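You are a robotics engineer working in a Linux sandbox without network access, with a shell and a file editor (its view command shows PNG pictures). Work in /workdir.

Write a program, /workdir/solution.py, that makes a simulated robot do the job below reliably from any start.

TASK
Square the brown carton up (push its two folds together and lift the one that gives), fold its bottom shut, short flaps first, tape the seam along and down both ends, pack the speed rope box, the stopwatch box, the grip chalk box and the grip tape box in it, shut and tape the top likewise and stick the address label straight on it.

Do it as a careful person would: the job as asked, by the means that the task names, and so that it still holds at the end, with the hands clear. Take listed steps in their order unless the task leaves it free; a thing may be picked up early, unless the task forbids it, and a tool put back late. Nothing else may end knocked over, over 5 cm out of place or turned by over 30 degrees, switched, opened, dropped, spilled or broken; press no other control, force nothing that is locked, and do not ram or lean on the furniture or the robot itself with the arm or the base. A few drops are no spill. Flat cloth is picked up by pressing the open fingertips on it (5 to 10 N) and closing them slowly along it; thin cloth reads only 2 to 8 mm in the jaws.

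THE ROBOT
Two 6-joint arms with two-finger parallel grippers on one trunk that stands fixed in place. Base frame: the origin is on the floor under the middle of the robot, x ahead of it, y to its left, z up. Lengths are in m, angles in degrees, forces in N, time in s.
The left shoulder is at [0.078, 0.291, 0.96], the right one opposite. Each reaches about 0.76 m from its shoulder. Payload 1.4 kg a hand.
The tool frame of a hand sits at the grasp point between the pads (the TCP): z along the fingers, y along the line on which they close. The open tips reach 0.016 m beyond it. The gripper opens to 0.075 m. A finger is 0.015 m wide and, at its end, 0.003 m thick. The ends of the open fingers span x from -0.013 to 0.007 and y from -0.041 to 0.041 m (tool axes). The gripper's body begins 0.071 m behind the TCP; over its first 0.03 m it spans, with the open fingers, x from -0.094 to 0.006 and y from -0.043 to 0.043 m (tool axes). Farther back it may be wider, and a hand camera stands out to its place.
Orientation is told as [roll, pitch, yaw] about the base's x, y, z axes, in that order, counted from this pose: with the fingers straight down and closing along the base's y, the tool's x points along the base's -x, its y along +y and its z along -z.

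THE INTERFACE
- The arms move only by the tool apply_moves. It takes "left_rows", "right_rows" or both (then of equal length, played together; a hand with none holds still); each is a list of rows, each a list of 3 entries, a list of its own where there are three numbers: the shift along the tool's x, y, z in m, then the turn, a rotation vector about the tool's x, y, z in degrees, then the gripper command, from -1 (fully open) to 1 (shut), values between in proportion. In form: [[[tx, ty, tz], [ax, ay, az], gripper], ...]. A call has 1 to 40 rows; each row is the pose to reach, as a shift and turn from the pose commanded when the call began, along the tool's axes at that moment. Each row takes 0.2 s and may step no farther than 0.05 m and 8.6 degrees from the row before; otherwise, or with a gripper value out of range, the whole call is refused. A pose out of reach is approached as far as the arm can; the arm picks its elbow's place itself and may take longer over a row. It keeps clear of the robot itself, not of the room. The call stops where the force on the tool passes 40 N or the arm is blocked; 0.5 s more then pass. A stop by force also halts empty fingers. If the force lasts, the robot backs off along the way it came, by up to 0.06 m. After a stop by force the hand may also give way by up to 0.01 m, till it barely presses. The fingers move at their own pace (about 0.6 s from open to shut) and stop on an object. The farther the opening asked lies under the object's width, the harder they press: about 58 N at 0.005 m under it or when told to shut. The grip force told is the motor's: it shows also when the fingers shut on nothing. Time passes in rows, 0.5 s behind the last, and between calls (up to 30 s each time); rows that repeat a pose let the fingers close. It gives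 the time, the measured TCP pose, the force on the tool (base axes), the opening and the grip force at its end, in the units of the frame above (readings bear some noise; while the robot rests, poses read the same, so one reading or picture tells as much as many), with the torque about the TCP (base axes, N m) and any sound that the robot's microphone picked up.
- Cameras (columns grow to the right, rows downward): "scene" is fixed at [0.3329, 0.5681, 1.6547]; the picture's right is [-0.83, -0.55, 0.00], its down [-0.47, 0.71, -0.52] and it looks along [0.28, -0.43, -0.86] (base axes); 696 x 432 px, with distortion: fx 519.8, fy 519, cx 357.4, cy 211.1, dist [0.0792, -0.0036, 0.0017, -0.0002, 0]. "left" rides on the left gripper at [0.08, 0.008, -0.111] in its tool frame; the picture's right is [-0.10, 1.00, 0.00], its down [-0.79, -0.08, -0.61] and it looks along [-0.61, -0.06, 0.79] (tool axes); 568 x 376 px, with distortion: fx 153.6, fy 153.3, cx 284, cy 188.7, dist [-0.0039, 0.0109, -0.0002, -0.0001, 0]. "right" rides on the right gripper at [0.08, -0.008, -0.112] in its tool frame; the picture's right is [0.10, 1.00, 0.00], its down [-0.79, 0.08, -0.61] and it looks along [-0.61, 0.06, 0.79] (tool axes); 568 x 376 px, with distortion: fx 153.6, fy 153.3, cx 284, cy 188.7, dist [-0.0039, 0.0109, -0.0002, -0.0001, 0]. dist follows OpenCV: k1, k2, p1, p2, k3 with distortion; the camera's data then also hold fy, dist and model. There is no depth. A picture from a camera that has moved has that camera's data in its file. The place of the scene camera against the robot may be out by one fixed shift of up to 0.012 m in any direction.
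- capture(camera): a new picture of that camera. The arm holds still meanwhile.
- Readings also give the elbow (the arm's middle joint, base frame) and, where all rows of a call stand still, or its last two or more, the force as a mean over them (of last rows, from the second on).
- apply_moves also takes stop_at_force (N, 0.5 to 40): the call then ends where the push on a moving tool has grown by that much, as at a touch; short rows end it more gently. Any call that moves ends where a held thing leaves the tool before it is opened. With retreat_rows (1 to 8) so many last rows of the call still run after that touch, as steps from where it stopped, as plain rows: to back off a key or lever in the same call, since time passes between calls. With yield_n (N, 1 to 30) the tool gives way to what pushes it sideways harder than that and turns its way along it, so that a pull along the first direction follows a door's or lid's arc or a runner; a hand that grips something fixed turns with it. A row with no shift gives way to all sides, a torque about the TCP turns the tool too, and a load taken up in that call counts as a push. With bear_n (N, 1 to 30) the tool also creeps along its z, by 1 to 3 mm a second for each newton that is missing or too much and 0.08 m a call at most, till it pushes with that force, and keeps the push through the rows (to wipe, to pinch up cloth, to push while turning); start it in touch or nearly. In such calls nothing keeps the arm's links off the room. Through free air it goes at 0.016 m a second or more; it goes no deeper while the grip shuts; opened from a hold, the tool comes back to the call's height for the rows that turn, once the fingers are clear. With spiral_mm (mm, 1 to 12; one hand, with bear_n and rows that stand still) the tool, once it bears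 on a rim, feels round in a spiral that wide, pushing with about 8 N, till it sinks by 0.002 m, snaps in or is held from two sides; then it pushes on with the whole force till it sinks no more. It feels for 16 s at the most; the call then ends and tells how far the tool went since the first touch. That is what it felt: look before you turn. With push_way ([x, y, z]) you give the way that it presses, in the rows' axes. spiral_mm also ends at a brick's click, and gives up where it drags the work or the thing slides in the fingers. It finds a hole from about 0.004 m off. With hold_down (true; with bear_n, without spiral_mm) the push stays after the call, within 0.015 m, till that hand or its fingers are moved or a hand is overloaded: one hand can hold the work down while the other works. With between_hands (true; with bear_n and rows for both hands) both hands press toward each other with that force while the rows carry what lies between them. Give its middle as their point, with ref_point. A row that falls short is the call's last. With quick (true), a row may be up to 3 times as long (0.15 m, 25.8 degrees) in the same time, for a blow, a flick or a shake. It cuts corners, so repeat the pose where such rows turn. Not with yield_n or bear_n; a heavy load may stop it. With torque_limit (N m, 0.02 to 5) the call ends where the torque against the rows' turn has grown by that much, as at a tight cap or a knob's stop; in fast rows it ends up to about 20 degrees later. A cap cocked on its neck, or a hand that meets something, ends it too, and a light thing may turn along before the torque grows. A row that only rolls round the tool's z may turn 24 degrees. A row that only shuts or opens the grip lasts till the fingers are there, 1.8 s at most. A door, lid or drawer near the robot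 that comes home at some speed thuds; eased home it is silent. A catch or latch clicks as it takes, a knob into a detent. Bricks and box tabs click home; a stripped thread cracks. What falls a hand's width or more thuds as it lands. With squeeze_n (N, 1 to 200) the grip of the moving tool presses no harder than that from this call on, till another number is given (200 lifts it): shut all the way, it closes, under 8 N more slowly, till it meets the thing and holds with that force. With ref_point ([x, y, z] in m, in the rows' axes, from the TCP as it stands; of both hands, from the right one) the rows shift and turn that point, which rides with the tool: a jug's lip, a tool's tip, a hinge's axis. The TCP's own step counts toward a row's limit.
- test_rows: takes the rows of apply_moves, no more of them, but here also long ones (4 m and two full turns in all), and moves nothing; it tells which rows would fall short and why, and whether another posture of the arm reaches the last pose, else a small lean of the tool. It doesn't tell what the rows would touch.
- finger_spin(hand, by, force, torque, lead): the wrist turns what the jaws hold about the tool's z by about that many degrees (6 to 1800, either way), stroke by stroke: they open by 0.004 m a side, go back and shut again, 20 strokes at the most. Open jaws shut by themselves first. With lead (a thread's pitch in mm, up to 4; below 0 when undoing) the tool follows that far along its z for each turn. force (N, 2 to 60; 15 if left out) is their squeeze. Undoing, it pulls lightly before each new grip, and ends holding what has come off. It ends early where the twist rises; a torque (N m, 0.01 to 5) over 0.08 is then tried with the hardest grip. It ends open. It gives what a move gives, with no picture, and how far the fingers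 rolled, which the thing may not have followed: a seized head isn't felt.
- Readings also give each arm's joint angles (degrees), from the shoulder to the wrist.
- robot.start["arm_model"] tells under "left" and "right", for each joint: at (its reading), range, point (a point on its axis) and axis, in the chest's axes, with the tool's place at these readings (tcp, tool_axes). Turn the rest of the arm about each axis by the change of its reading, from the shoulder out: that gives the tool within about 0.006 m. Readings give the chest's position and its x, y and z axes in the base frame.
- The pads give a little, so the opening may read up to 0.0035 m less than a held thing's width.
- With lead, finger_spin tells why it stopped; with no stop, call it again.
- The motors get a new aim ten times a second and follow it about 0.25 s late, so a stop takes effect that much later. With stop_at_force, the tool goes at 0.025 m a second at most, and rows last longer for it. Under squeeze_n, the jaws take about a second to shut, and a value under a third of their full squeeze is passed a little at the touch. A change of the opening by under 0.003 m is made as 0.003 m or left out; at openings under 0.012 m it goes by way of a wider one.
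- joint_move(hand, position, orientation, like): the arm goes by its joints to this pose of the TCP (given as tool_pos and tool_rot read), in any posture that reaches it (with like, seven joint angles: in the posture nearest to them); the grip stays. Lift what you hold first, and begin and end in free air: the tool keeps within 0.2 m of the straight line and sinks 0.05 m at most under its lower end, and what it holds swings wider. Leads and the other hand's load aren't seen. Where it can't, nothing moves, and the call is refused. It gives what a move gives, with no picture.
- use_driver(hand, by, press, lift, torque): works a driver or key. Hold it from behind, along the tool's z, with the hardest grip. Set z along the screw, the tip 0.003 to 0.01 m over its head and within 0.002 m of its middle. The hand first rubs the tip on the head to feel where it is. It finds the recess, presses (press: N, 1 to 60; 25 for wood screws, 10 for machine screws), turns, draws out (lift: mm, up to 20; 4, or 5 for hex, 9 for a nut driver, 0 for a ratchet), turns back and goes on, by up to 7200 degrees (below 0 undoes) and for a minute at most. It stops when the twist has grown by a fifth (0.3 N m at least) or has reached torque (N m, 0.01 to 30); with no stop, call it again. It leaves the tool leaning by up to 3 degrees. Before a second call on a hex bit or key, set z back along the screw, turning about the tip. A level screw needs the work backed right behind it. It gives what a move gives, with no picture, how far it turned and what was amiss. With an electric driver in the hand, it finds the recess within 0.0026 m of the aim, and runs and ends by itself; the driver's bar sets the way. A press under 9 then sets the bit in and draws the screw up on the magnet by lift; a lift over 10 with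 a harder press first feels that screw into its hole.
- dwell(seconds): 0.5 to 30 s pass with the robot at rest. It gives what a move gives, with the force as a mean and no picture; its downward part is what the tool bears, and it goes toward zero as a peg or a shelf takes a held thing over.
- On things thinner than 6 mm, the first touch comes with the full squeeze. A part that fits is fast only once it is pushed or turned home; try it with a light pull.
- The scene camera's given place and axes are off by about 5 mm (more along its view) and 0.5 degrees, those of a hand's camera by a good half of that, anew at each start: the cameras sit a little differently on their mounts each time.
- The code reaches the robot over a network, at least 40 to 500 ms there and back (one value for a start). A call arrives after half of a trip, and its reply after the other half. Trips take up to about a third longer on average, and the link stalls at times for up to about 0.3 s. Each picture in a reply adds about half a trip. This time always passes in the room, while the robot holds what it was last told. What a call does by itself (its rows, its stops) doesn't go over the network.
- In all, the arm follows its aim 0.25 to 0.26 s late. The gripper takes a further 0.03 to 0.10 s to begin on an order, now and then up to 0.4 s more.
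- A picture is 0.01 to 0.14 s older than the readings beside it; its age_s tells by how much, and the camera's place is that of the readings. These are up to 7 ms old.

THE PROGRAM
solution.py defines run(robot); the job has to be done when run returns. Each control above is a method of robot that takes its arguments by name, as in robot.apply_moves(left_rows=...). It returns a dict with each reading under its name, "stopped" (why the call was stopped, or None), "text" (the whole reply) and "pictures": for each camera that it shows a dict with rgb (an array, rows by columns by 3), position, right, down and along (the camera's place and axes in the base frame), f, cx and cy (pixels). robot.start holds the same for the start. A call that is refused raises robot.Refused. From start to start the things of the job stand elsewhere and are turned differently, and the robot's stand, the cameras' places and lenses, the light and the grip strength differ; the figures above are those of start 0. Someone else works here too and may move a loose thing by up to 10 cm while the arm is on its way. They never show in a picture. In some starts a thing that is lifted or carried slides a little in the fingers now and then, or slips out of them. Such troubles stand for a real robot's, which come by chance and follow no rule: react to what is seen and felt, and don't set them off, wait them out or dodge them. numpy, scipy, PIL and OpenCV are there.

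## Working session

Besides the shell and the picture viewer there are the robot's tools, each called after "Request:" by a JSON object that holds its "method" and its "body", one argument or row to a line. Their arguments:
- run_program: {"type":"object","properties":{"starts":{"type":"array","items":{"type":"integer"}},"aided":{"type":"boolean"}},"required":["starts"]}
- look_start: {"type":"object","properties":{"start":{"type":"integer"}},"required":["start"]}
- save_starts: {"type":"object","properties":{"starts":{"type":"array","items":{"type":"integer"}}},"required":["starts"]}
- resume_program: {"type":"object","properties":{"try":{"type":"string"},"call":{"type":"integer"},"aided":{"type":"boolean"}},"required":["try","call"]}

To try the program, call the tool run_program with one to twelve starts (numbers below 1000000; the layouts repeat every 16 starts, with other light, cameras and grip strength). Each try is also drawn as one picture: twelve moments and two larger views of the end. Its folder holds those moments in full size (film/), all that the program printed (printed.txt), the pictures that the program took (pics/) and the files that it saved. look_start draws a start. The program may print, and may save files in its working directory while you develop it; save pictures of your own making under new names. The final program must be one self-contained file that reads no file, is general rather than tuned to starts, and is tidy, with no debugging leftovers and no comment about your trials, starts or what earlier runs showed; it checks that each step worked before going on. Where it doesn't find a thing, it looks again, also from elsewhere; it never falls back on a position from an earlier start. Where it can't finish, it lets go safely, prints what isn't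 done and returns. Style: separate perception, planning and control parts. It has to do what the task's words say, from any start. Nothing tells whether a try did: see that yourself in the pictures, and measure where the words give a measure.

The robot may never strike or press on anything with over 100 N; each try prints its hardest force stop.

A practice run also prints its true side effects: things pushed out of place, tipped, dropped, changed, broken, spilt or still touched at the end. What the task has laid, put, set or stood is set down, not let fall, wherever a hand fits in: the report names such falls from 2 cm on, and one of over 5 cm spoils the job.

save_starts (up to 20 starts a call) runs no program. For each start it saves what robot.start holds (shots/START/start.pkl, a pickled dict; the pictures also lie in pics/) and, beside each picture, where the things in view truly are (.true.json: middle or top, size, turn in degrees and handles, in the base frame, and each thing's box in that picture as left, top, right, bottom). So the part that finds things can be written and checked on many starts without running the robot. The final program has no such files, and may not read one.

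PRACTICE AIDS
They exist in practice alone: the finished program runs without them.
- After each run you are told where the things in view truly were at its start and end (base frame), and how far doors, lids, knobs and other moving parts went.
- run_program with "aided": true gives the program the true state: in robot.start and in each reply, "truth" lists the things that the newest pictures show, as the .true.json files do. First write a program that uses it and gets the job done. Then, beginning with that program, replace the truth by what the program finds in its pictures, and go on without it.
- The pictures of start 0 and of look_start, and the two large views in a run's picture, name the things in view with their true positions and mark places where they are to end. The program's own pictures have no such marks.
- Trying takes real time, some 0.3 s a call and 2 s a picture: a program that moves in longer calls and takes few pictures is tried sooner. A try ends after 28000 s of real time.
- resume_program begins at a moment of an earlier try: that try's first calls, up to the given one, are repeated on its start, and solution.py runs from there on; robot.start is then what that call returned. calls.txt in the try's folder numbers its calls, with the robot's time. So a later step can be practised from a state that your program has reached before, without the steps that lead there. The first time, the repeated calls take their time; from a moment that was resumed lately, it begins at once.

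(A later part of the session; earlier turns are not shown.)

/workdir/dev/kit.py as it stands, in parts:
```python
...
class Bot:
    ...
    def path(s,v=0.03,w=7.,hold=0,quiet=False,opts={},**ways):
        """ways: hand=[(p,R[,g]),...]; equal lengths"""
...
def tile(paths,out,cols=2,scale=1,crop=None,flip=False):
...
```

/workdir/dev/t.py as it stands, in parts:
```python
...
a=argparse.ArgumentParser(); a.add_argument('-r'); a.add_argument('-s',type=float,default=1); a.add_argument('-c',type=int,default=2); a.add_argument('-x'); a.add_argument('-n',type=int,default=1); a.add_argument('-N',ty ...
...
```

```bash
cd /workdir; cat dev/src/20_gestures.py; grep -h "out of reach" runs/101*/trace.txt | cut -c1-400
```

```text
# =====================================================================================
# Planning: how the hands stand to the things
# =====================================================================================

class Way:
    """A waypoint: the tool's pose, the jaws' opening, and the force to exert at a point given in the tool's frame.

    What is left out stays as it was. A loose pose may lean as far as it takes to be within reach."""

    def __init__(self, pose=None, jaws=None, push=None, at=TIP, loose=False):
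        self.pose, self.jaws, self.push, self.at, self.loose = pose, jaws, push, at, loose

    def __add__(self, shift):
        """The same waypoint somewhere else, in free air."""
        return Way(self.pose + shift, self.jaws, FREE, loose=True)

    def pushing(self, force):
        return Way(self.pose, self.jaws, force, self.at, self.loose)

    def pose_for(self, arm):
        return arm.eased(self.pose) if self.loose else self.pose


def shifted(moment, shift):
    """A moment gives the waypoints of one hand or both by name."""
    return {hand: way + shift for hand, way in moment.items()}


def at_tip(point, R):
    return Pose(point - R @ TIP, R)


def pinch(carton, wall, toward, angle=0.0, offset=0.04, lean=45.0):
    """The jaws across a flap, with the hand leaning along its edge to the side that `toward` points to."""
    flap = carton.hinge(wall) @ Pose(FREE, rx(-angle))
    s = np.sign(flap.R[:, 0] @ toward)
    return flap @ Pose((s * offset, 0, 0.055), axes((-s * sind(lean), 0, -cosd(lean)), s * X))


def side_pinch(carton, hand, wall, angle=0.0):
    """A long flap held by the hand from its own side."""
    return pinch(carton, wall, SIDE[hand] * carton.pose.R[:, 0], angle)


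def end_pinch(carton, wall, angle):
    """A long flap held at its near end, so that the hand can turn it shut."""
    return pinch(carton, wall, -carton.pose.R[:, 0], angle, 0.083, 68)


def towing_pinch(carton):
    return pinch(carton, 2, -carton.pose.R[:, 1], 0, 0, 20)


class FlapPush:
    """A closed fingertip that shuts a flap (sign 1) or spreads it (-1).

    attitude(angle) is its rotation in the carton's frame, spot(angle) its place along the hinge and out from it."""

    def __init__(self, carton, wall, sign, attitude, spot=lambda angle: (0, 0.053)):
        self.carton, self.hinge, self.sign, self.attitude, self.spot = carton, carton.hinge(wall), sign, attitude, spot

    def normal(self, angle):
        return self.sign * self.hinge.R @ vec(0, cosd(angle), -sind(angle))

    def stand_off(self, angle, R):
        normal = self.normal(angle)
        return (0.001 + abs(normal @ R) @ (0.0075, 0.003, 0)) * normal

    def way(self, angle, moment=0.0, gap=0.0, beyond=0.0):
        R, normal, (along, radius) = self.carton.pose.R @ self.attitude(angle), self.normal(angle), self.spot(angle)
        point = self.hinge.at(along, (radius + beyond) * sind(angle), (radius + beyond) * cosd(angle))
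        return Way(at_tip(point - self.stand_off(angle, R) - gap * normal, R), SHUT, moment / radius * normal, loose=True)

    def angle(self, pose, about):
        """The flap's angle that follows from the hand's pose."""
        _, inward, up = self.hinge.local(pose.at(TIP) + self.stand_off(about, pose.R))
        return atand(inward, up)


def short_flap_push(carton, hand, aside=0.0):
    inward = -SIDE[hand] * X

    def attitude(angle):
        lean = np.interp(angle, (0, 90, 130, 150), (52, 45, 33, 20))
        return axes(sind(lean) * inward - cosd(lean) * Z, -Z - inward)

    return FlapPush(carton, 1 - SIDE[hand], 1, attitude, lambda angle: (-aside, np.interp(angle, (20, 110), (0.062, 0.05))))


def top_short_flap_pushes(carton):
    far = FlapPush(carton, 0, 1, lambda angle: ry(10) @ from_rpy(0, np.interp(angle, (0, 90, 128), (-36, -22, -15)), 90))
    return {"left": short_flap_push(carton, "left"), "right": far}


def long_flap_pushes(carton):
    return {"left": FlapPush(carton, 1, 1, lambda angle: axes((0.707, -0.55, -0.707), -Z), lambda angle: (0.022, 0.054)),
            "right": FlapPush(carton, 3, 1, lambda angle: axes((-0.2, 0.643, -0.766), -Z), lambda angle: (0.022, 0.054))}


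def covering_push(carton):
    """The right fingertip on the long flap that the left hand has turned."""
    return FlapPush(carton, 1, 1, lambda angle: rz(90) @ from_rpy(0, -25, 0), lambda angle: (-0.015, 0.056))


def spreading_pushes(carton):
    return {hand: FlapPush(carton, 2 + SIDE[hand], -1,
                           lambda angle, s=SIDE[hand]: from_rpy(s * np.interp(-angle, (0, 60, 90, 125), (6, 0, 0, 15)), -15, 0))
            for hand in HANDS}


def flaps_pushed(pushes, *arguments, **settings):
    return {hand: push.way(*arguments, **settings) for hand, push in pushes.items()}


def presser(carton):
    """The open fingertips on both short flaps."""
    return Way(carton.pose @ at_tip(vec(0, -0.018, 0.046), rz(90) @ from_rpy(0, -25, 0)), WIDE)


def astride(carton, angle, aside=False, force=0.0):
    """The open fingertips on both long flaps, near the end at which the tape is cut; set aside, they follow the left flap and push it."""
    span = 2 * (0.076 - 0.052 * sind(angle) + 0.002 * cosd(angle))
    point = vec(-0.06, aside * max(0, span - WIDE) / 2, 0.053 + 0.052 * cosd(angle))
    pose = at_tip(point, axes((sind(40), 0, -cosd(40)), -Z))
    return Way(carton.pose @ pose, min(span, WIDE), -force * carton.pose.R @ vec(0, cosd(angle), sind(angle)),
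               pose.local(point + aside * min(span, WIDE) / 2 * Y))


def holding_down(carton):
    """The force of the hand astride the seam, a little along its fingers to spare the wrist."""
    return carton.pose.R @ vec(2.7, 0, -16)


def steadying(carton):
    """A closed fingertip beside the tape, clear of the gun's way."""
    return Way(carton.pose @ at_tip(vec(-0.04, 0.052, 0.05), axes((0.433, -0.75, -0.5), -Z) @ rz(270)), SHUT, -12 * Z)


def by_the_sides(carton, point, pitch, force=0.0, gap=0.0, roll=40):
    """Both closed fingertips on the long walls, on the line across the carton through this point."""
    R = rz(carton.heading)
    return {hand: Way(at_tip(point - s * (0.08 + gap) * R[:, 1], R @ from_rpy(roll * s, pitch, 0)), SHUT, s * force * R[:, 1])
            for hand, s in SIDE.items()}


def fingertip_on(hand, point, push=FREE):
    return Way(at_tip(point, from_rpy(30 * SIDE[hand], -15, 0)), SHUT, push, loose=True)


class Squaring:
    """The left fingertip stops the left fold on the mat; the right hand pushes the other fold toward it and up.

    The flat carton gives only to a push at the height of its hinge, which is where the edge of one finger stands while the other
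    rests on the mat. Once it is a little open, the fold is taken between the open fingertips."""

    FLAT = 2.0

    def __init__(self, carton):
        self.floor = Pose((*carton.hinge(3).at(0, 0, -carton.HINGE[3])[:2], MAT), rz(carton.pose.yaw))
        self.facing, self.along = self.floor.R @ rz(90), self.floor.R[:, 0]
        self.flat = carton.shear < 15
        self.start = self.FLAT if self.flat else carton.shear

    def stop(self, gap=0.0, push=FREE):
        return Way(at_tip(self.floor.at(-0.104 - gap, 0, 0), self.facing @ from_rpy(-43, 0, 0)), SHUT, push, loose=True)

    def diagonal(self, shear):
        return self.floor.R @ unit(vec(0.2 + 0.15 * cosd(shear), 0, 0.15 * sind(shear)))

    def fold(self, shear, push=FREE, gap=0.0):
        if self.flat:
            jaws, roll, on_wall, at = 0.008, 40, vec(0.15 + gap, 0, 0), TIP + 0.007 * Y
        else:
            jaws, roll, at = 0.03, np.interp(shear, (90, 135), (36, 24)), TIP - 0.015 * Y
            on_wall = vec(0.137 + gap, 0, -np.interp(shear, (20, 50), (0.009, 0.004)) - gap * sind(shear))
        R = self.facing @ from_rpy(roll, -10 * (not self.flat), 0)
        return Way(Pose(self.floor.at(vec(0.1, 0, 0.0037) + ry(-shear) @ on_wall) - R @ at, R), jaws, push, at, loose=True)

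    def raising(self, shear, force=4.0):
        """It takes a great force to break the flat carton open, and little afterward."""
        force = np.interp(shear, (12, 19, 35, 80), (force, min(force, 11), 8, 4)) if self.flat else min(4, 1.5 + (shear - self.start) / 12)
        return {"left": self.stop(0, 0.85 * force * (self.diagonal(shear) @ self.along) * self.along - 8 * Z),
                "right": self.fold(shear, -force * self.diagonal(shear) - np.interp(shear, (self.FLAT, 6), (4, 0)) * Z)}

    def overbending(self, shear):
        """Pressed from above, the tube stays in place by itself."""
        return self.fold(shear, -1.2 * self.along - 5 * Z)

    def around(self, pressed=False):
        """Both hands a little way off the folds."""
        return {"left": self.stop(0.007, -8 * Z * pressed), "right": self.fold(self.start, -3 * Z * (pressed and self.flat), 0.012)}


class Erecting:
    """The right hand wedges the upper flap of the lying tube in its jaws, carries the tube tilted and stands it up over its far edge."""

    EDGE, DEPTH, SLOPE = vec(0, -0.077, -0.123), 0.031, 45
    STAGES = ((12, 0.1, 0), (22, 0.3, 0), (33, 0.7, 0.005), (33, 1, 0.005), (38, 1, 0), (50, 1, 0), (65, 1, 0), (80, 1, 0), (89, 1, 0))

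    def __init__(self, lying, standing):
        self.lying = lying
        self.feet = [Pose((*pose.at(self.EDGE)[:2], MAT), rz(pose.yaw)) for pose in (lying.pose, standing.pose)]

    def tilted(self, tilt, share, lift):
        foot = self.feet[0].blend(self.feet[1], share)
        R = foot.R @ rx(90 - tilt)
        return self.lying.but(pose=Pose(foot.p + lift * Z - R @ self.EDGE, R))

    def wedging(self, carton, tilt, opening=None):
        """The hand, no flatter than it can be, with the flap's edge on its lower finger."""
        angle = max(0, self.SLOPE - tilt)
        opening = opening or self.DEPTH * sind(angle) / cosd(angle)
        edge = carton.hinge(1) @ Pose(carton.FLAP * Z)
        return edge @ Pose(FREE, rx(angle)) @ (edge.inverse() @ side_pinch(carton, "right", 1) - opening / 2 * Y)

    def approach(self):
        out = self.lying.pose.R[:, 2]
        return [Way(self.wedging(self.lying, 0, opening) + far * out, opening) for opening, far in ((0.06, 0.04), (0.06, -0.002), (0.038, -0.004))]

    def ways(self):
        return [Way(self.wedging(self.tilted(*stage), stage[0]), SHUT, -np.interp(stage[0], (33, 50), (0, 2)) * Z) for stage in self.STAGES]


class Tumble:
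    """A quarter turn of the carton away from the robot, held between the fingertips at its centre of mass."""

    CENTRE = vec(0, 0, -0.012)

    def __init__(self, carton, place):
        self.carton = carton
        self.start, self.place = [Pose(there.pose.at(self.CENTRE), rz(there.heading)) for there in (carton, place)]

    def turned(self, angle, lift=0.0):
        base = self.start.blend(self.place, min(1, angle / 40))
        R = base.R @ ry(angle) @ self.start.R.T @ self.carton.pose.R
        height = -((self.carton.pose.local(self.carton.corners()) - self.CENTRE) @ R[2]).min()
        return self.carton.but(pose=Pose(vec(*base.p[:2], MAT + height + lift) - R @ self.CENTRE, R))

    def hold(self, angle, lift=0.0, force=9.0, gap=0.0):
        carton = self.turned(angle, lift)
        return by_the_sides(carton, carton.pose.at(self.CENTRE), min(angle, 85) - 70, force, gap)


class Taping:
    """The gun's way down the far end wall, along the seam and down the near one: rows of the roller's place along the
    seam and above the top, the gun's tilt, and the force along the seam and upward."""

    APPROACH = [(-0.14, 0.03, 80, 0, 0), (-0.135, -0.05, 85, 0, 0)]
    FIRST_WALL = [(-0.115, -0.05, 85, 5, 0), (-0.115, -0.005, 85, 5, 0), (-0.115, 0, 85, 1, 0), (-0.112, 0.024, 82, 0, 0)]
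    FIRST_HALF = [(-0.09, 0.022, 80, 0, 0), (-0.09, 0.012, 80, 0, -5), (-0.04, 0.012, 80, 1, -5), (0, 0.012, 80, 1, -5)]
    SECOND_HALF = [(0.05, 0.012, 60, 1, -5), (0.09, 0.012, 45, 1, -5), (0.097, 0.012, 42, 0, -1), (0.125, 0.02, 38, 0, 0)]
    LAST_WALL = [(0.125, -0.008, 36, 0, 0), (0.124, -0.022, 34, 0, 0), (0.115, -0.022, 34, -3.5, 0), (0.115, -0.052, 34, -3.5, 0)]
    CUT = [(0.115, -0.052, 42, -3, 0), (0.115, -0.052, 48, -3, 0), (0.117, -0.052, 55, -3, 0), (0.12, -0.052, 62, -3, 0)]

    def __init__(self, carton, grasp):
        self.top, self.grasp = carton.pose @ Pose(0.05 * Z, rz(180)), grasp

    def way(self, x, z, tilt, along, up):
        R = self.top.R @ np.column_stack([(-cosd(tilt), 0, -sind(tilt)), (-sind(tilt), 0, cosd(tilt)), Y])
        gun = Pose(self.top.at(x, 0, z) - R @ Gun.ROLLER, R)
        return Way(gun @ self.grasp, SHUT, self.top.R @ vec(along, 0, up), self.grasp.local(Gun.ROLLER))

    @staticmethod
    def leaving(tilt):
        return [(0.14, -0.052, tilt, 0, 0), (0.15, 0.03, 62, 0, 0)]

    def moments(self, rows, holder):
        """The gun's waypoints while the left hand holds the carton down against its pull."""
        return [{"right": self.way(*row), "left": holder.pushing(holder.push - 0.5 * row[3] * self.top.R[:, 0])} for row in rows]


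# Where the tool stands in the frame of what it holds.
GUN_CARRYING_GRASP = Pose((-0.058, -0.0177, -0.005), from_rpy(0, -30, 0))
GUN_TAPING_GRASP = Pose((-0.062, -0.0177, -0.005), from_rpy(0, 20, 180))


def box_grasp(box, offset, depth, lean):
    return at_tip(vec(offset, 0, box.size[2] / 2 - depth), from_rpy(0, lean, 0))


def box_holds(box):
    """Grasps with what they cost and the opening that they need, cheapest first. Skewed ones reach farther."""
    holds = []
    for lean, roll, twist, flip in itertools.product((0, -15, 15, 25, 35, 45, 50), (0, -10, 10, -20, 20), (0, -10, 10, -20, 20), (0, 180)):
        width = box.size[1] / cosd(twist) / cosd(roll)
        opening = width + (0.015 + 0.02 * sind(abs(lean))) * abs(sind(twist)) + 0.012
        height = max(box.size[2] - 0.02, 0.003 + opening / 2 * abs(sind(roll)) + 0.0075 * sind(abs(lean)))
        if opening <= WIDE and height + width / 2 * abs(sind(roll)) <= box.size[2] - 0.006:
            grasp = at_tip(vec(0, 0, height - box.size[2] / 2), rz(twist + flip) @ rx(roll) @ from_rpy(0, -lean, 0))
            holds.append((abs(lean) / 120 + (abs(roll) + abs(twist)) / 50, grasp, min(WIDE, opening + 0.01)))
    return sorted(holds, key=lambda hold: hold[0])


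def box_drags(arm, box):
    """The side of a closed fingertip on a box's top, from all sides and with what each way costs."""
    outward = atand(*(box.pose.p - arm.base.p)[1::-1])
    for lean, turn, spin in itertools.product((30, 38, 44, 50), range(-120, 121, 20), (90, -90)):
        out = rz(outward + turn) @ X
        R = rotation(lean * np.cross(out, Z)) @ from_rpy(0, 0, outward + turn + spin)
        yield lean / 60, box.pose.inverse() @ at_tip(box.pose.at(0, 0, box.size[2] / 2 + 0.002) - 0.008 * out * (not box.on_the_mat()), R)


def label_grasp(incline):
    return at_tip(vec(-0.03, 0, 0), axes((cosd(incline), 0, -sind(incline)), -Y))


class Packing:
    """The rope lies along the carton's left wall; the other boxes stand crosswise beside it, the lowest one last and in the middle."""

    ORDER = ("speed rope box", "grip chalk box", "grip tape box", "stopwatch box")
    PLACES = dict(zip(ORDER, ((-0.012, 0.008, 0), (0.037, -0.021, -90), (-0.037, -0.023, -90), (0, -0.023, -90))))
    FLOOR = -0.043

    def __init__(self, carton, packed=()):
        self.frame, self.level = carton.pose, max([0.036] + [box.size[2] for box in packed])

    @staticmethod
    def grasp(box):
        return box_grasp(box, -0.045, 0.014, 8) if box.name == Packing.ORDER[0] else box_grasp(box, -0.012, 0.012, -9)

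    def place(self, box, height=0.0, share=1.0, aside=0.0):
        x, y, yaw = self.PLACES[box.name]
        return self.frame @ Pose((share * x, y + aside, self.FLOOR + box.size[2] / 2 + height), rz(yaw))

    def descent(self, box, grasp):
        """Waypoints from above the flaps to the floor; the last but one is just above the other boxes."""
        aside = 0.015 if self.PLACES[box.name][2] else 0.0
        stages = ((0.18, 0.5, aside), (0.1, 0.7, aside), (self.level + 0.014, 1, aside), (self.level + 0.01, 1, 0), (0.005, 1, 0))
        return [Way(self.place(box, *stage) @ grasp, SHUT, loose=True) for stage in stages]

    def crosswise(self, y, z, lean=-9.0, jaws=None):
        return Way(self.frame @ at_tip(vec(0, y, self.FLOOR + z), from_rpy(0, lean, -90)), jaws, loose=True)

    def shove(self):
        """The open fingers' backs push the rope to the wall."""
        return [self.crosswise(*row, WIDE) for row in ((-0.015, 0.19, -9), (-0.02, 0.08, -9), (-0.03, 0.029, -13), (0, 0.028, -6),
                                                       (0.034, 0.027, 2), (0, 0.03, -4))]


def label_place(carton):
    """On the near long flap, with its long side along the seam."""
    return carton.pose @ Pose((0, -0.038, 0.05))


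def label_press(place, x=0.025, y=0.0):
    return Way(at_tip(place.at(x, y, 0), axes((0, -sind(50), -cosd(50)), -Z)), SHUT, FREE, loose=True)
   !! 582 apply_moves None ['left hand out of reach, approached as far as the arm can: row 7 (row 7: the arm would meet the other arm; short by 0.003 m and 1.0 degrees)']
  584 FAILED in run_gun_along: a pose was out of reach
   PRINT While trying to tape the seam: a pose was out of reach
   !! 619 apply_moves None ['left hand out of reach, approached as far as the arm can: row 9 (row 9: the arm would meet the other arm; short by 0.01 m and 0.0 degrees)']
  621 FAILED in run_gun_along: a pose was out of reach
   PRINT While trying to tape the seam: a pose was out of reach
   !! 656 apply_moves None ['left hand out of reach, approached as far as the arm can: row 9 (row 9: the arm would meet the other arm; short by 0.007 m and 0.0 degrees)']
  658 FAILED in run_gun_along: a pose was out of reach
   PRINT While trying to tape the seam: a pose was out of reach
   !! 607 apply_moves None ['left hand out of reach, approached as far as the arm can: row 9 (row 9: the arm would meet the other arm; short by 0.015 m and 0.0 degrees)', 'heard: rip']
  609 FAILED in run_gun_along: a pose was out of reach
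   PRINT While trying to tape the seam: a pose was out of reach
```

```bash
cd /workdir; cat dev/m.sh; dev/m.sh 258 273 101_start0; dev/m.sh 576 583 101_start0;  dev/m.sh 641 656 101_start1
```

```text
#!/bin/bash
# m.sh first last [run]: moves between these calls
d=$(ls -d /workdir/runs/${3:-}*/ | tail -1)
awk -v a=$1 -v b=$2 '$1>=a && $1<=b' $d/moves.txt | sed -E 's/ [0-9]+s ([a-z_]{1,7})[a-z_]*:/ \1:/; s/\[ +/[/g; s/ +/ /g; s/ w0\.0//g; s/ (bw|rw)=[-0-9]+//g; s/ [a-z]{3}=-?[01]\b//g; s/lag//g; s/, /,/g; s/([^0-9])0\.([0-9]{1,3})/\1.\2/g' | cut -c1-170
260 play:494 l [1 -1 0] F[2 -1 -16] w49.0 r [-3 -1 -2] F[-1 0 0] w22.0 | gun[-1 -1 -4] r1 t91 [.45,-.134,.846] y-28 t90 bbf=90 fbf=90 lbf=90 lw=90
261 play:494 l [1 -2 0] F[5 -3 -16] w49.0 r [-1 -1 -3] F[-10 0 -3] w22.0 | gun[3 -1 0] r1 t91 [.45,-.134,.846] y-28 t90 bbf=90 fbf=90 lbf=90 lw=90
262 play:494 l [4 -1 1] F[3 -1 -16] w49.0 r [-6 -2 -7] F[-2 -1 -1] w22.0 | gun[1 -1 -2] r-0 t91 [.45,-.134,.846] y-28 t90 bbf=90 fbf=90 lbf=90 lw=90
263 play:494 l [1 -1 0] F[3 -2 -16] w49.0 r [1 -4 1] F[-3 -1 -4] w22.0 | gun[2 -1 -2] r1 t90 [.45,-.134,.846] y-28 t90 bbf=90 fbf=90 lbf=90 lw=90
264 run_gun:503 l [-3 -1 1] F[-1 0 0] | gun[2 -1 -1] r1 t90 [.45,-.134,.846] y-28 t90 bbf=90 fbf=90 lbf=90 lw=90
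265 run_gun:505 l [2 -2 -1] F[0 -1 -12] | gun[3 -1 -1] r0 t90 [.449,-.134,.846] y-28 t90 bbf=90 fbf=90 lbf=90 lw=90
266 play:494 l [2 -1 -1] F[0 -1 -12] r [-1 -2 -6] F[-1 -1 -1] w22.0 | gun[1 -1 -4] r0 t92 [.45,-.134,.846] y-28 t90 bbf=90 fbf=90 lbf=90 lw=90
267 play:494 l [4 1 -1] F[-1 1 -12] r [0 0 -1] F[4 -1 0] w22.0 | gun[0 -1 -4] r0 t90 [.45,-.134,.846] y-27 t90 bbf=90 fbf=90 lbf=90 lw=90
268 play:494 l [4 1 -1] F[-1 1 -12] r [-1 -2 -5] F[3 -2 0] w22.0 | gun[-1 -1 -4] r0 t91 [.45,-.134,.846] y-27 t90 bbf=90 fbf=90 lbf=90 lw=90
269 play:494 l [3 1 -1] F[-1 1 -12] r [-1 3 5] F[2 -2 2] w22.0 | gun[-1 -1 -4] r0 t89 [.45,-.134,.846] y-27 t90 bbf=90 fbf=90 lbf=90 lw=90
270 play:494 l [3 1 -1] F[-1 1 -12] r [-2 2 5] F[2 -2 2] w22.0 | gun[-1 -1 -4] r0 t89 [.45,-.134,.846] y-27 t90 bbf=90 fbf=90 lbf=90 lw=90
271 play:494 l [3 1 -1] F[-1 1 -12] r [0 2 3] F[4 0 1] w22.0 | gun[-1 -1 -4] r0 t89 [.45,-.134,.846] y-27 t90 bbf=90 fbf=90 lbf=90 lw=90
272 play:494 l [1 -1 -1] F[0 -1 -12] r [1 2 4] F[1 0 1] w22.0 | gun[-1 -1 -4] r1 t89 [.45,-.134,.846] y-27 t90 bbf=90 fbf=90 lbf=90 lw=90
273 run_gun:511 l [1 -2 3] F[0 -1 0] | gun[-2 -1 -4] r1 t89 [.45,-.134,.846] y-27 t90 bbf=90 fbf=90 lbf=90 lw=90
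578 play:494 l [5 3 0] F[4 -2 -17] w47.2 r [-2 -1 -4] F[-1 0 0] w22.0 | gun[-1 0 -2] r0 t91 [.485,-.145,.772] y152 t90 btf=90 ftf=90 ltf=90 rtf=90
579 play:494 l [5 4 0] F[6 -3 -17] w47.2 r [-2 -1 -4] F[-10 1 -3] w22.0 | gun[4 0 2] r1 t91 [.485,-.145,.772] y152 t90 btf=90 ftf=90 ltf=90 rtf=90
580 play:494 l [6 4 0] F[4 -1 -17] w47.2 r [-5 -1 -1] F[-2 -1 0] w22.0 | gun[1 0 0] r1 t91 [.485,-.145,.772] y152 t90 btf=90 ftf=90 ltf=90 rtf=90
581 play:494 l [4 5 0] F[4 -2 -17] w47.2 r [1 -4 -1] F[-3 -2 -4] w22.0 | gun[2 0 0] r1 t90 [.485,-.145,.772] y152 t90 btf=90 ftf=90 ltf=90 rtf=90
582 run_gun:503 l [45 41 26] F[41 -63 -113] w47.5 | gun[2 0 0] r0 t90 [.485,-.145,.772] y152 t90 btf=90 ftf=90 ltf=90 rtf=90
643 play:494 l [2 -4 -3] F[4 -3 -18] w48.8 r [-2 -1 -3] F[0 0 -1] w21.8 | gun[-2 0 -4] r-0 t91 [.478,-.13,.772] y145 t90 btf=90 ftf=90 ltf=90 rtf=90
644 play:494 l [2 -4 -2] F[6 -4 -18] w48.8 r [0 -1 -1] F[-9 2 -3] w21.8 | gun[1 0 0] r-0 t91 [.478,-.13,.772] y145 t90 btf=90 ftf=90 ltf=90 rtf=90
645 play:494 l [4 -3 -2] F[4 -3 -18] w48.8 r [-7 -2 -8] F[-2 -1 -1] w21.8 | gun[0 0 -1] r-0 t92 [.478,-.13,.772] y145 t90 btf=90 ftf=90 ltf=90 rtf=90
646 play:494 l [2 -2 -3] F[4 -3 -18] w48.8 r [0 -3 -2] F[-3 -1 -4] w21.8 | gun[1 0 -1] r-1 t91 [.478,-.13,.772] y145 t90 btf=90 ftf=90 ltf=90 rtf=90
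647 run_gun:503 l [-1 0 -1] F[0 0 0] | gun[1 0 -1] r-1 t91 [.478,-.13,.772] y145 t90 btf=90 ftf=90 ltf=90 rtf=90
648 run_gun:505 l [4 0 -3] F[0 0 -13] | gun[2 0 -1] r-1 t91 [.478,-.13,.772] y145 t90 btf=90 ftf=90 ltf=90 rtf=90
649 play:494 l [5 0 -3] F[1 -1 -13] r [-1 -1 -3] F[0 0 -1] w21.8 | gun[1 0 -3] r-1 t92 [.478,-.13,.772] y145 t90 btf=90 ftf=90 ltf=90 rtf=90
650 play:494 l [4 0 -3] F[-1 0 -13] r [1 -2 1] F[3 -3 1] w21.8 | gun[-1 0 -3] r-0 t90 [.479,-.13,.772] y145 t90 btf=90 ftf=90 ltf=90 rtf=90
651 play:494 l [4 0 -3] F[-1 0 -13] r [-1 -3 -7] F[3 -3 0] w21.8 | gun[0 0 -3] r-1 t92 [.479,-.13,.772] y145 t90 btf=90 ftf=90 ltf=90 rtf=90
652 play:494 l [4 0 -3] F[0 0 -13] r [0 0 2] F[0 -4 2] w21.8 | gun[-1 0 -4] r-0 t90 [.479,-.13,.772] y145 t90 btf=90 ftf=90 ltf=90 rtf=90
653 play:494 l [4 0 -3] F[0 0 -13] r [1 1 4] F[2 -2 2] w21.8 | gun[0 0 -3] r-0 t90 [.479,-.13,.772] y145 t90 btf=90 ftf=90 ltf=90 rtf=90
654 play:494 l [4 0 -3] F[0 0 -13] r [2 1 4] F[2 -3 2] w21.8 | gun[-1 0 -3] r-0 t90 [.479,-.13,.772] y145 t90 btf=90 ftf=90 ltf=90 rtf=90
655 play:494 l [3 0 -4] F[1 -1 -13] r [2 2 7] F[1 1 0] w21.8 | gun[0 0 -4] r-0 t89 [.479,-.13,.772] y145 t90 btf=90 ftf=90 ltf=90 rtf=90
656 run_gun:511 l [2 -1 2] F[-1 0 -1] | gun[0 0 -4] r-0 t89 [.479,-.13,.772] y145 t90 btf=90 ftf=90 ltf=90 rtf=90
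```

```bash
cd /workdir; cat dev/t.py | head -30; ls runs/101_start0/pics/*.png | tail -40 | xargs -n1 basename | tr '\n' ' '; ls runs/101_start0/looks | tail -22 | tr '\n' ' '; cat dev/lk.py
```

```text
#!/usr/bin/env python3
"""tile pictures of the newest (or given) run: t.py [-r run] [-s scale] [-c cols] [-x l,t,r,b] filter..."""
import sys,glob,argparse; sys.path.insert(0,'/workdir/dev')
from kit import *
a=argparse.ArgumentParser(); a.add_argument('-r'); a.add_argument('-s',type=float,default=1); a.add_argument('-c',type=int,default=2); a.add_argument('-x'); a.add_argument('-n',type=int,default=1); a.add_argument('-N',type=int,default=9999); a.add_argument('-o',default='a'); a.add_argument('f',nargs='*'); a=a.parse_args()
run=sorted(glob.glob('/workdir/runs/'+(a.r+'_*' if a.r else '*')))[-1]
fs=[f for f in sorted(glob.glob(run+'/pics/*.png')) if (not a.f or any(x in os.path.basename(f) for x in a.f)) and a.n<=int(os.path.basename(f).split('_')[0])<=a.N]
print(run,len(fs)); tile(fs,f'/workdir/v/{a.o}.png',a.c,a.s,list(map(int,a.x.split(','))) if a.x else None,flip=True)
467_left.png 478_left.png 491_left.png 494_right.png 503_right.png 505_left.png 519_left.png 529_left.png 532_right.png 542_right.png 544_left.png 562_left.png 564_right.png 581_left.png 582_right.png 600_left.png 602_right.png 622_left.png 623_right.png 626_right.png 634_left.png 635_right.png 648_left.png 649_right.png 656_right.png 661_left.png 663_right.png 665_right.png 673_left.png 674_right.png 686_left.png 687_right.png 694_right.png 699_left.png 701_right.png 703_right.png 711_left.png 712_right.png 724_left.png 725_right.png 0465_id.pkl 0475_id.pkl 0478_id.pkl 0489_cargo.pkl 0489_id.pkl 0508_id.pkl 0526_id.pkl 0545_id.pkl 0565_id.pkl 0568_id.pkl 0577_cargo.pkl 0590_id.pkl 0597_id.pkl 0604_id.pkl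 0606_id.pkl 0614_cargo.pkl 0627_id.pkl 0634_id.pkl 0641_id.pkl 0643_id.pkl 0651_cargo.pkl 0664_id.pkl """lk.py run n [n..]: draws the true (green) and the found (yellow) thing in the views of a look"""
from hooks import *
def get(run,n,kind='id'): return load(sorted(glob.glob(f'/workdir/runs/{run}*/looks/{n:04}_{kind}.pkl'))[-1])
def complete(t,g):
    if t is not None and isinstance(t,Carton): t=t.but(upper=tuple(b if np.isnan(a) else a for a,b in zip(t.upper,g.upper)),lower=tuple(b if np.isnan(a) else a for a,b in zip(t.lower,g.lower)))
    return t
if __name__=='__main__':
    ims=[]
    for n in map(int,sys.argv[2:]):
        (name,guesses,views,known,*a),T,G,top=get(sys.argv[1],n)
        f=_f=sys.modules['hooks']._identify(None,name,guesses,views,known,*a); t=complete(true_thing(name,f or guesses[0],T,G,top),guesses[0])
        print(n,name,f and (tell(f),round(f.support,2),compare(f,t)),t and tell(t))
        for v in views[-2:]:
            im=cv2.resize(v.rgb,None,fx=3,fy=3,interpolation=cv2.INTER_CUBIC)
            if f: draw(v,f.blocks(),im)
            elif t: draw(v,t.blocks(),im,col=(0,255,0))
            ims.append(cut(v,im,(t or f or guesses[0]).corners(),size=480))
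    tile(ims,'/workdir/v/a.png',min(len(ims),4 if len(ims)>6 else 3 if len(ims)>4 else 2))
```

```bash
cd /workdir; python dev/t.py -r 101_start0 -n 634 -N 725 -c 3 -s 0.8 right 2>&1 | tail -1; python - <<'E'
import sys; sys.path.insert(0,'/workdir/dev')
from kit import *
d='/workdir/runs/101_start0/pics/'
tile([d+f for f in ['635_right.png','674_right.png','712_right.png','649_right.png','687_right.png','725_right.png']],'/workdir/v/a.png',3,0.85,None,flip=True)
E
```

```text
IndexError: list index out of range
```

View /workdir/v/a.png

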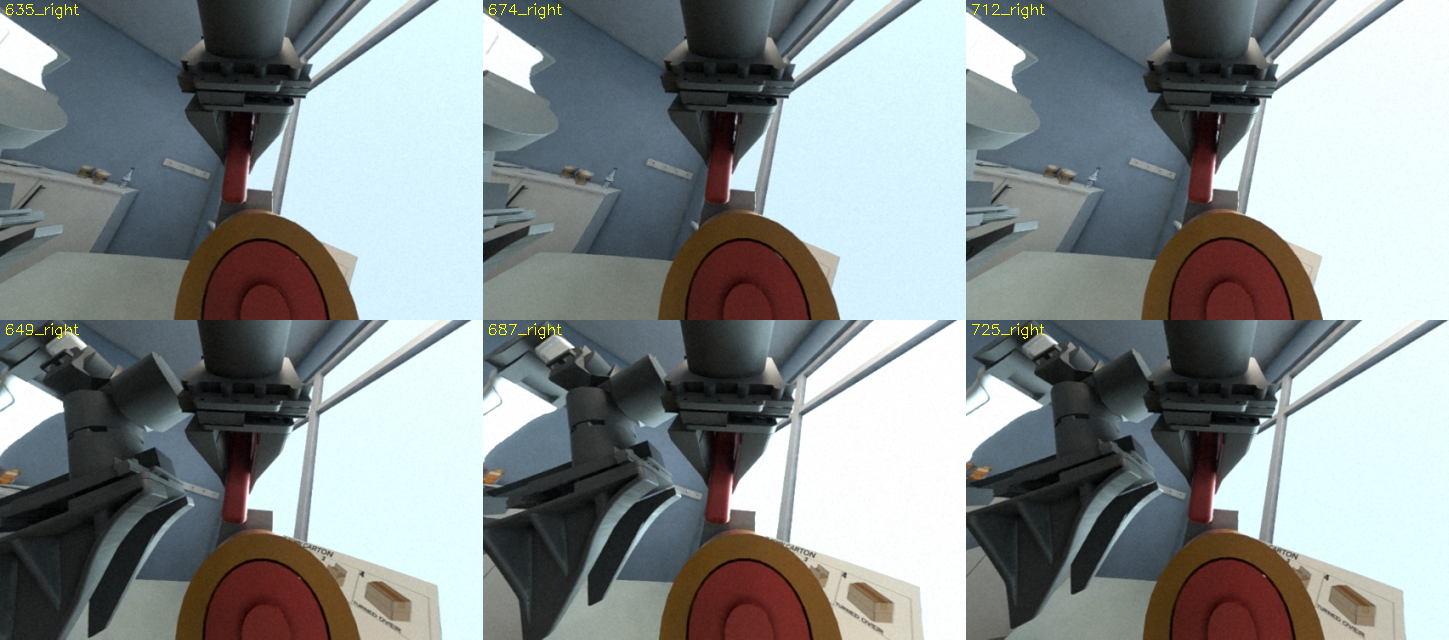

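```bash
cd /workdir; cat dev/src/08_seeing.py dev/src/12_tracking.py
```

```text
# =====================================================================================
# Perception: colours, edges, and fitting a model to pictures
# =====================================================================================

# Hue and its tolerance, then the ranges of saturation and brightness, all relative to the colour of the table.
COLOURS = {"card": (-51, 17, (0.17, 0.44), (-1.15, 9)), "tape": (-58, 12, (0.47, 9), (-1.6, 9)),
           "orange": (-42, 22, (0.24, 9), (-1.6, 9)), "red": (-2, 14, (0.35, 9), (-1.8, 9)),
           "purple": (63, 17, (0.18, 9), (-2.2, 9)), "blue": (132, 20, (0.18, 9), (-2.2, 9)),
           "green": (211, 10, (0.22, 9), (-2.2, 9)), "mat": (195, 8, (0.2, 0.85), (-2, 9)),
           "white": (0, 400, (-1, 0.15), (0.12, 9)), "dark": (0, 400, (-1, 0.3), (-9, -0.55)),
           "drawing": (-45, 25, (0.13, 9), (-2, 0.3))}
PRINTED = [colour for colour, _ in Box.KINDS.values()]
DAB = cv2.getStructuringElement(cv2.MORPH_ELLIPSE, (9, 9))


def within(values, low, high, blur):
    return np.clip(0.5 + np.minimum(values - low, high - values) / blur, 0, 1)


def tints(rgb):
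    """Red and blue against green, and brightness, on a logarithmic scale."""
    r, g, b = np.moveaxis(np.log(np.asarray(rgb, np.float32) + 8), -1, 0)
    return np.stack([r - g, b - g, (r + g + b) / 3], -1)


def sample(image, pixels, outside=0.0):
    flat = np.ascontiguousarray(pixels.reshape(len(pixels), -1, 2), np.float32)
    values = cv2.remap(image, flat, None, cv2.INTER_LINEAR, borderValue=(outside,) * 4)
    return values.reshape(pixels.shape[:-1] + image.shape[2:])


class View(Camera):
    """A picture with its camera, and with what the robot itself covers in it."""

    STEP = 4

    def __init__(self, picture, name):
        super().__init__(picture)
        self.name, self.rgb = name, np.ascontiguousarray(picture["rgb"], np.uint8)
        self.hidden = np.zeros(self.rgb.shape[:2], bool)
        self.angles, self.clear_to, self.neutral, self.cache = None, None, vec(-0.08, -0.02, 4.9), {}

    def coarse_rays(self):
        if "rays" not in self.cache:
            rows, columns = self.hidden.shape
            pixels = np.stack(np.meshgrid(np.arange(2, columns, self.STEP), np.arange(2, rows, self.STEP)), -1)
            self.cache["rays"] = self.bearings(pixels).reshape(*pixels.shape[:2], 3)
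        return self.cache["rays"] @ self.pose.R.T

    def mark_robot(self, balls):
        rays, centres, radii = self.coarse_rays(), balls[:, :3] - self.pose.p, balls[:, 3]
        along = rays @ centres.T
        covered = (along > 0) & ((centres ** 2).sum(1) - along ** 2 < radii ** 2)
        self.clear_to = np.where(self.hidden, np.float32(0), self.in_full(np.where(covered, along - radii, 9).min(-1)))
        self.clear_to = self.behind([TRUNK]).clear_to

    def in_full(self, depth):
        return cv2.resize(cv2.erode(depth.astype(np.float32), np.ones((3, 3), np.uint8)), self.hidden.shape[::-1],
                          interpolation=cv2.INTER_NEAREST)

    def behind(self, blocks):
        """This view with what these blocks cover taken as unseen."""
        rays, view = self.coarse_rays(), copy.copy(self)
        depth = Blocks(blocks).hits(self.pose.p, rays.reshape(-1, 3)).min(0, initial=9).reshape(rays.shape[:2])
        view.clear_to = np.minimum(self.clear_to, self.in_full(depth))
        return view

    def shows(self, points, pixels=None):
        """Which of these points lie in the picture and are not covered."""
        pixels = self.project(points) if pixels is None else pixels
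        return sample(self.clear_to, pixels) > np.linalg.norm(points - self.pose.p, axis=-1)

    def table_tints(self):
        rays = self.coarse_rays()
        points = self.pose.p + rays * ((TABLE - self.pose.p[2]) / np.minimum(rays[..., 2:], -1e-3))
        found = tints(self.rgb[2::self.STEP, 2::self.STEP])
        pale = np.hypot(found[..., 0] + 0.08, found[..., 1] + 0.02) < 0.16
        return found[pale & (abs(points[..., :2] - (0.54, -0.05)) < (0.14, 0.55)).all(-1) & self.shows(points)]

    def balance(self, neutral):
        """Takes over the camera's colour of the table, at the brightness that the table has in this picture."""
        table = self.table_tints()
        self.neutral, self.cache = np.r_[neutral[:2], np.median(table[:, 2]) if len(table) > 150 else neutral[2]], {}

    def tint(self):
        if "tint" not in self.cache:
            self.cache["tint"] = tints(cv2.GaussianBlur(self.rgb, (0, 0), 0.6)) - self.neutral.astype(np.float32)
        return self.cache["tint"]

    def likeness(self, material):
        """From 0 to 1, how much each pixel looks like this material."""
        if material not in self.cache:
            red, blue, brightness = np.moveaxis(self.tint(), -1, 0)
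            hue, tolerance, saturations, brightnesses = COLOURS[material]
            tolerance = tolerance + 22 * (self.rgb.max(-1) > 244)
            like = (within(wrap(np.degrees(np.arctan2(blue, red)) - hue), -tolerance, tolerance, 8)
                    * within(np.hypot(red, blue), *saturations, 0.08)
                    * within(brightness, *brightnesses, 0.25)).astype(np.float32)
            self.cache[material] = cv2.morphologyEx(like, cv2.MORPH_CLOSE, DAB) if material in PRINTED else like
        return self.cache[material]


def all_lines(blocks):
    return np.vstack([block.lines() for block in blocks])


class Edges:
    """Short pieces of a model's edges in one view, each with the picture's edges that lie across its normal."""

    PEAKS = 4

    def __init__(self, view, blocks, others, reach):
        self.view, lines = view, all_lines(blocks)
        counts = np.linalg.norm(lines[:, 1] - lines[:, 0], axis=1) * view.K[0, 0] / np.linalg.norm(lines.mean(1) - view.pose.p, axis=1)
        counts = np.where(counts < 2.5, 0, np.ceil(np.minimum(counts, 150) / 11)).astype(int)
        self.line = np.repeat(np.arange(len(lines)), counts)
        self.share = np.concatenate([(np.arange(n) + 0.5) / n for n in counts])
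        self.points = self.on(lines)
        along = (lines[self.line, 1] - lines[self.line, 0]) / counts[self.line, None] * 0.3
        self.pixels = view.project(self.points)
        self.tangent = view.project(self.points + along) - self.pixels
        length = np.linalg.norm(self.tangent, axis=1) + 1e-9
        self.normal = self.tangent[:, ::-1] * (-1, 1) / length[:, None]
        self.offsets, self.weights = np.zeros((2, len(self.line), self.PEAKS))
        self.gradient = np.zeros((len(self.line), 3))
        self.keep((length > 0.7) & (length < 20))
        if len(self.line):
            self.keep(view.shows(self.points[:, None], self.pixels[:, None] + vec(-3, 0, 3)[:, None] * self.normal[:, None]).all(1))
        sides = self.visible_sides(blocks, others) if len(self.line) else None
        if len(self.line):
            self.gradient = np.stack([((view.project(self.points + 1e-4 * axis) - self.pixels) * self.normal).sum(1) / 1e-4
                                      for axis in np.eye(3)], 1)
            self.measure(sides, reach)

    def on(self, lines):
        return lines[self.line, 0] + self.share[:, None] * (lines[self.line, 1] - lines[self.line, 0])

    def keep(self, which):
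        for name in ("line", "share", "points", "pixels", "tangent", "normal", "offsets", "weights", "gradient"):
            setattr(self, name, getattr(self, name)[which])

    def visible_sides(self, blocks, others):
        """Drops hidden pieces and seams within a plane; returns the materials on the two sides of the others."""
        view, scene = self.view, Blocks(blocks + others)
        rays = self.points - view.pose.p
        distance = np.linalg.norm(rays, axis=1)
        seen = scene.hits(view.pose.p, rays / distance[:, None]).min(0) > distance - 0.002
        self.keep(seen)
        if not seen.any():
            return None
        own = {block.material for block in blocks}
        kinds = np.array([block.material if block.material in own else "" for block in blocks + others])
        materials, normals, spots = [], [], []
        for side in (-0.8, 0.8):
            rays = view.bearings(self.pixels + side * self.normal) @ view.pose.R.T
            hits = scene.hits(view.pose.p, rays)
            block, depth = hits.argmin(0), hits.min(0)
            spots.append(view.pose.p + rays * np.minimum(depth, 9)[:, None])
            local = np.einsum("nj,njk->nk", spots[-1] - scene.p[block, 0], scene.R[block])
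            normals.append(scene.R[block, :, (abs(local) - scene.half[block, 0]).argmax(1)])
            materials.append(np.where(depth < 9, kinds[block], ""))
        flush = (abs((normals[0] * normals[1]).sum(1)) > 0.97) & (abs(((spots[0] - spots[1]) * normals[0]).sum(1)) < 0.003)
        real = (materials[0] != materials[1]) | (~flush & (materials[0] != ""))
        self.keep(real)
        return materials[0][real], materials[1][real]

    def measure(self, sides, reach):
        """Finds the strongest edges across each piece, weighted by how well the colours beside them fit."""
        half = int(np.clip(reach * np.median(np.linalg.norm(self.gradient, axis=1)), 3, 25)) + 3
        steps = np.arange(-half, half + 0.1, 0.5)
        grid = (self.pixels[:, None, None] + steps[:, None, None] * self.normal[:, None, None]
                + vec(-1.2, -0.4, 0.4, 1.2)[:, None] * self.tangent[:, None, None])
        profile = sample(self.view.tint(), grid).mean(2)
        slope = np.linalg.norm(profile[:, 2:] - profile[:, :-2], axis=-1)[:, 4:-4]
        middle, before, after = slope[:, 1:-1], slope[:, :-2], slope[:, 2:]
        weights = np.where((middle > before) & (middle >= after), middle ** 2 / (middle ** 2 + 0.04 ** 2), 0)
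        offsets = steps[6:-6] + 0.25 * np.clip((after - before) / (2 * middle - before - after + 1e-9), -1, 1)
        clear = self.view.shows(self.points[:, None, None], grid).all(2)
        weights *= clear[:, :-12] & clear[:, 12:]
        for material in set(np.concatenate(sides)) - {""}:
            likeness = sample(self.view.likeness(material), grid).mean(2)
            beside = [(likeness[:, :-12] + likeness[:, 2:-10]) / 2, (likeness[:, 10:-2] + likeness[:, 12:]) / 2]
            least = 0.5 if material in PRINTED else 0.15
            for own, other, like in zip(sides, sides[::-1], beside):
                weights[own == material] *= least + (1 - least) * like[own == material]
                weights[(own != material) & (other == material)] *= 1 - 0.85 * like[(own != material) & (other == material)]
        best = np.argsort(-weights, axis=1)[:, :self.PEAKS]
        self.offsets, self.weights = np.take_along_axis(offsets, best, 1), np.take_along_axis(weights, best, 1)


def match_edges(shifts, offsets, weights, blur):
    """For pieces shifted along their normals: how well each is matched, and the offset that draws it."""
    nearness = weights * np.exp(-0.5 * ((shifts[..., None] - offsets) / blur) ** 2)
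    matched = nearness.sum(-1)
    return matched, (nearness * offsets).sum(-1) / (matched + 1e-9)


def fit(vary, spread, views, others=(), reach=0.012, rounds=2):
    """The thing vary(x) that best fits the edges in the views, for x about as large as `spread`.

    It carries `support` (the share of its edges that were found), `score` and the uncertainty of x (`doubt`)."""
    x, spread, rng = np.zeros(len(spread)), np.asarray(spread, float), np.random.default_rng(0)
    for turn in range(rounds):
        blocks = vary(*x).blocks()
        edges = [Edges(view, blocks, list(others), reach / (1 + turn)) for view in views]
        lines = all_lines(blocks)
        motions = [(all_lines(vary(*(x + 0.01 * step)).blocks()) - lines) * 100 for step in np.diag(spread)]
        J = np.vstack([np.stack([(e.gradient * e.on(motion)).sum(1) for motion in motions], 1) for e in edges])
        offsets, weights = np.vstack([e.offsets for e in edges]), np.vstack([e.weights for e in edges])
        tries = rng.normal(size=(1 if turn else 16, len(x))) * (0 if turn else 0.7)
        tries[0] = 0
        for blur in (1.2, 1.0, 0.8, 0.8, 0.8) if turn else (3, 2.4, 2, 1.6, 1.3, 1.0, 1.0, 0.8, 0.8):
            matched, drawn = match_edges(tries @ J.T, offsets, weights, blur)
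            weight = matched / (matched + 0.15) / blur ** 2 / 3
            normal = np.einsum("sm,mi,mj->sij", weight, J, J, optimize=True) + np.eye(len(x))
            tries = np.linalg.solve(normal, ((weight * drawn) @ J - x / spread)[..., None])[..., 0]
        scores = (np.log(1 + matched / 0.15) - 0.5).sum(1) / 3 - 0.5 * ((tries + x / spread) ** 2).sum(1)
        best = scores.argmax()
        x = x + spread * tries[best]
    return vary(*x).but(support=np.minimum(matched[best], 1).sum() / (len(J) + 5), score=scores[best], pieces=len(J),
                        doubt=spread * np.sqrt(np.diag(np.linalg.inv(normal[best]))))


def search(thing, views, extent, turns, places=3, each=4):
    """Guesses at which the thing's colours fill its shape, within this extent (x, y) about its pose and among these turns.

    Yields some guesses for each of the best places."""
    cell, layer = 0.005, 0.025
    parts = [(b.material, b.inner_points(0.012) - thing.pose.p * (1, 1, 0)) for b in thing.marks()]
    reach = int(max(np.linalg.norm(points[:, :2], axis=1).max() for _, points in parts) / cell) + 2
    xs, ys = [np.arange(-int(half / cell) - reach, int(half / cell) + reach + 1) * cell for half in extent]
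    plane = np.stack(np.meshgrid(xs, ys, [0], indexing="ij"), -1)[:, :, 0] + thing.pose.p * (1, 1, 0)
    slices = {}
    for material, points in parts:
        for level in set(np.round(points[:, 2] / layer)):
            slices.setdefault((material, level), []).append(points[np.round(points[:, 2] / layer) == level])
    scores = np.zeros((len(turns), len(xs) - 2 * reach, len(ys) - 2 * reach))
    for (material, _), points in slices.items():
        points = np.vstack(points)
        level, votes, seen = plane + Z * points[:, 2].mean(), 0, 0
        for view in views:
            pixels = view.project(level)
            shows = view.shows(level, pixels)
            votes, seen = votes + shows * sample(view.likeness(material), pixels), seen + shows
        votes = ((votes + 0.1) / (seen + 1)).astype(np.float32)
        for k, turn in enumerate(turns):
            cells = np.round((points @ rz(turn).T)[:, :2] / cell).astype(int) + reach
            stamp = np.zeros((2 * reach + 1, 2 * reach + 1), np.float32)
            np.add.at(stamp, tuple(cells.T), 1)
            scores[k] += cv2.matchTemplate(votes, stamp, cv2.TM_CCORR)
    scores /= sum(len(points) for _, points in parts)
    for _ in range(places):
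        guesses, around = [], np.unravel_index(scores.argmax(), scores.shape)[1:]
        for _ in range(each):
            k, i, j = np.unravel_index(scores.argmax(), scores.shape)
            guesses.append(thing.varied(xs[i + reach], ys[j + reach], turns[k]).but(filled=scores[k, i, j]))
            scores[abs(np.array(turns) - turns[k]) < 16, max(i - 3, 0):i + 4, max(j - 3, 0):j + 4] = 0
        scores[:, max(around[0] - 12, 0):around[0] + 13, max(around[1] - 12, 0):around[1] + 13] = 0
        yield guesses


def hulls(things):
    return [block for thing in things for block in thing.hull()]


def find(thing, views, extent, turns, known=(), each=4):
    """The thing where the views show it, within an extent about its pose and at one of these turns from it; or None."""
    others = hulls(known)
    for guesses in search(thing, [view.behind(others) for view in views], extent, turns, each=each):
        best = max((fit(guess.varied, (0.008, 0.008, 8), views, others, 0.014) for guess in guesses), key=lambda t: t.score)
        best = max(best, fit(best.varied, (0.014, 0.014, 10), views, others, 0.022), key=lambda t: t.score)
        if best.support > thing.SUPPORT:
            return best
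    return None


# =====================================================================================
# Perception: following the things through the job
# =====================================================================================

def by_score(thing):
    return thing.score


def recognise(guesses, views, known, extent=0.12, turns=30):
    """The best fit at one of the guesses or within an extent about the first; None if the views do not bear it out."""
    others = hulls(known)
    fits = [fit(guess.varied, (0.008, 0.008, 5), views, others, 0.016) for guess in guesses]
    for k, form in enumerate([guesses[0]] + guesses[0].other_forms()):
        found = find(form, views, (extent, extent), np.arange(-turns, turns + 1, 6), known, each=2)
        fits += [found.but(score=found.score - 2 * k)] if found else []
    best = max(fits, key=by_score)
    return best if best.support > best.SUPPORT else None


def edge_score(blocks, views, others):
    """How well the views bear out the edges of these blocks, just where they are."""
    edges = [Edges(view, blocks, others, 0.004) for view in views]
    offsets, weights = np.vstack([e.offsets for e in edges]), np.vstack([e.weights for e in edges])
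    matched = match_edges(np.zeros(len(offsets)), offsets, weights, 1.3)[0]
    return (np.log(1 + matched / 0.15) - 0.5).sum() / 3


def fit_carton(carton, views, known, flaps):
    """The carton with its shear and these upper flaps as the views show them. Each flap has a range of angles."""
    others = hulls(known)
    for wall, (low, high) in flaps.items():
        rest = others + [block for k, block in enumerate(carton.blocks()) if k != 4 + wall]
        carton = carton.folded({wall: max(np.arange(low, high + 1, 5), key=lambda angle: edge_score([carton.flap(wall, angle)], views, rest)
                                          - min(abs(angle - carton.upper[wall]) / 15, 2))})

    def vary(x, y, yaw, shear, *bends):
        bent = carton.folded({wall: carton.upper[wall] + bend for wall, bend in zip(flaps, bends)})
        return bent.sheared(carton.shear + shear, 3).varied(x, y, yaw)

    return fit(vary, (0.004, 0.004, 2, 3) + (4,) * len(flaps), views, others, 0.01)


def fit_in_hand(thing, tool, views, others):
    """A thing, given in the tool's frame, where it has slid to between the jaws."""
    def vary(x, y, z, *turn):
        return thing.but(pose=tool @ Pose((x, y, z), rotation(turn)) @ thing.pose)

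    found = fit(vary, (0.005, 0.001, 0.005, 1, 6, 1), views, others, 0.016)
    return found.but(pose=tool.inverse() @ found.pose)
```

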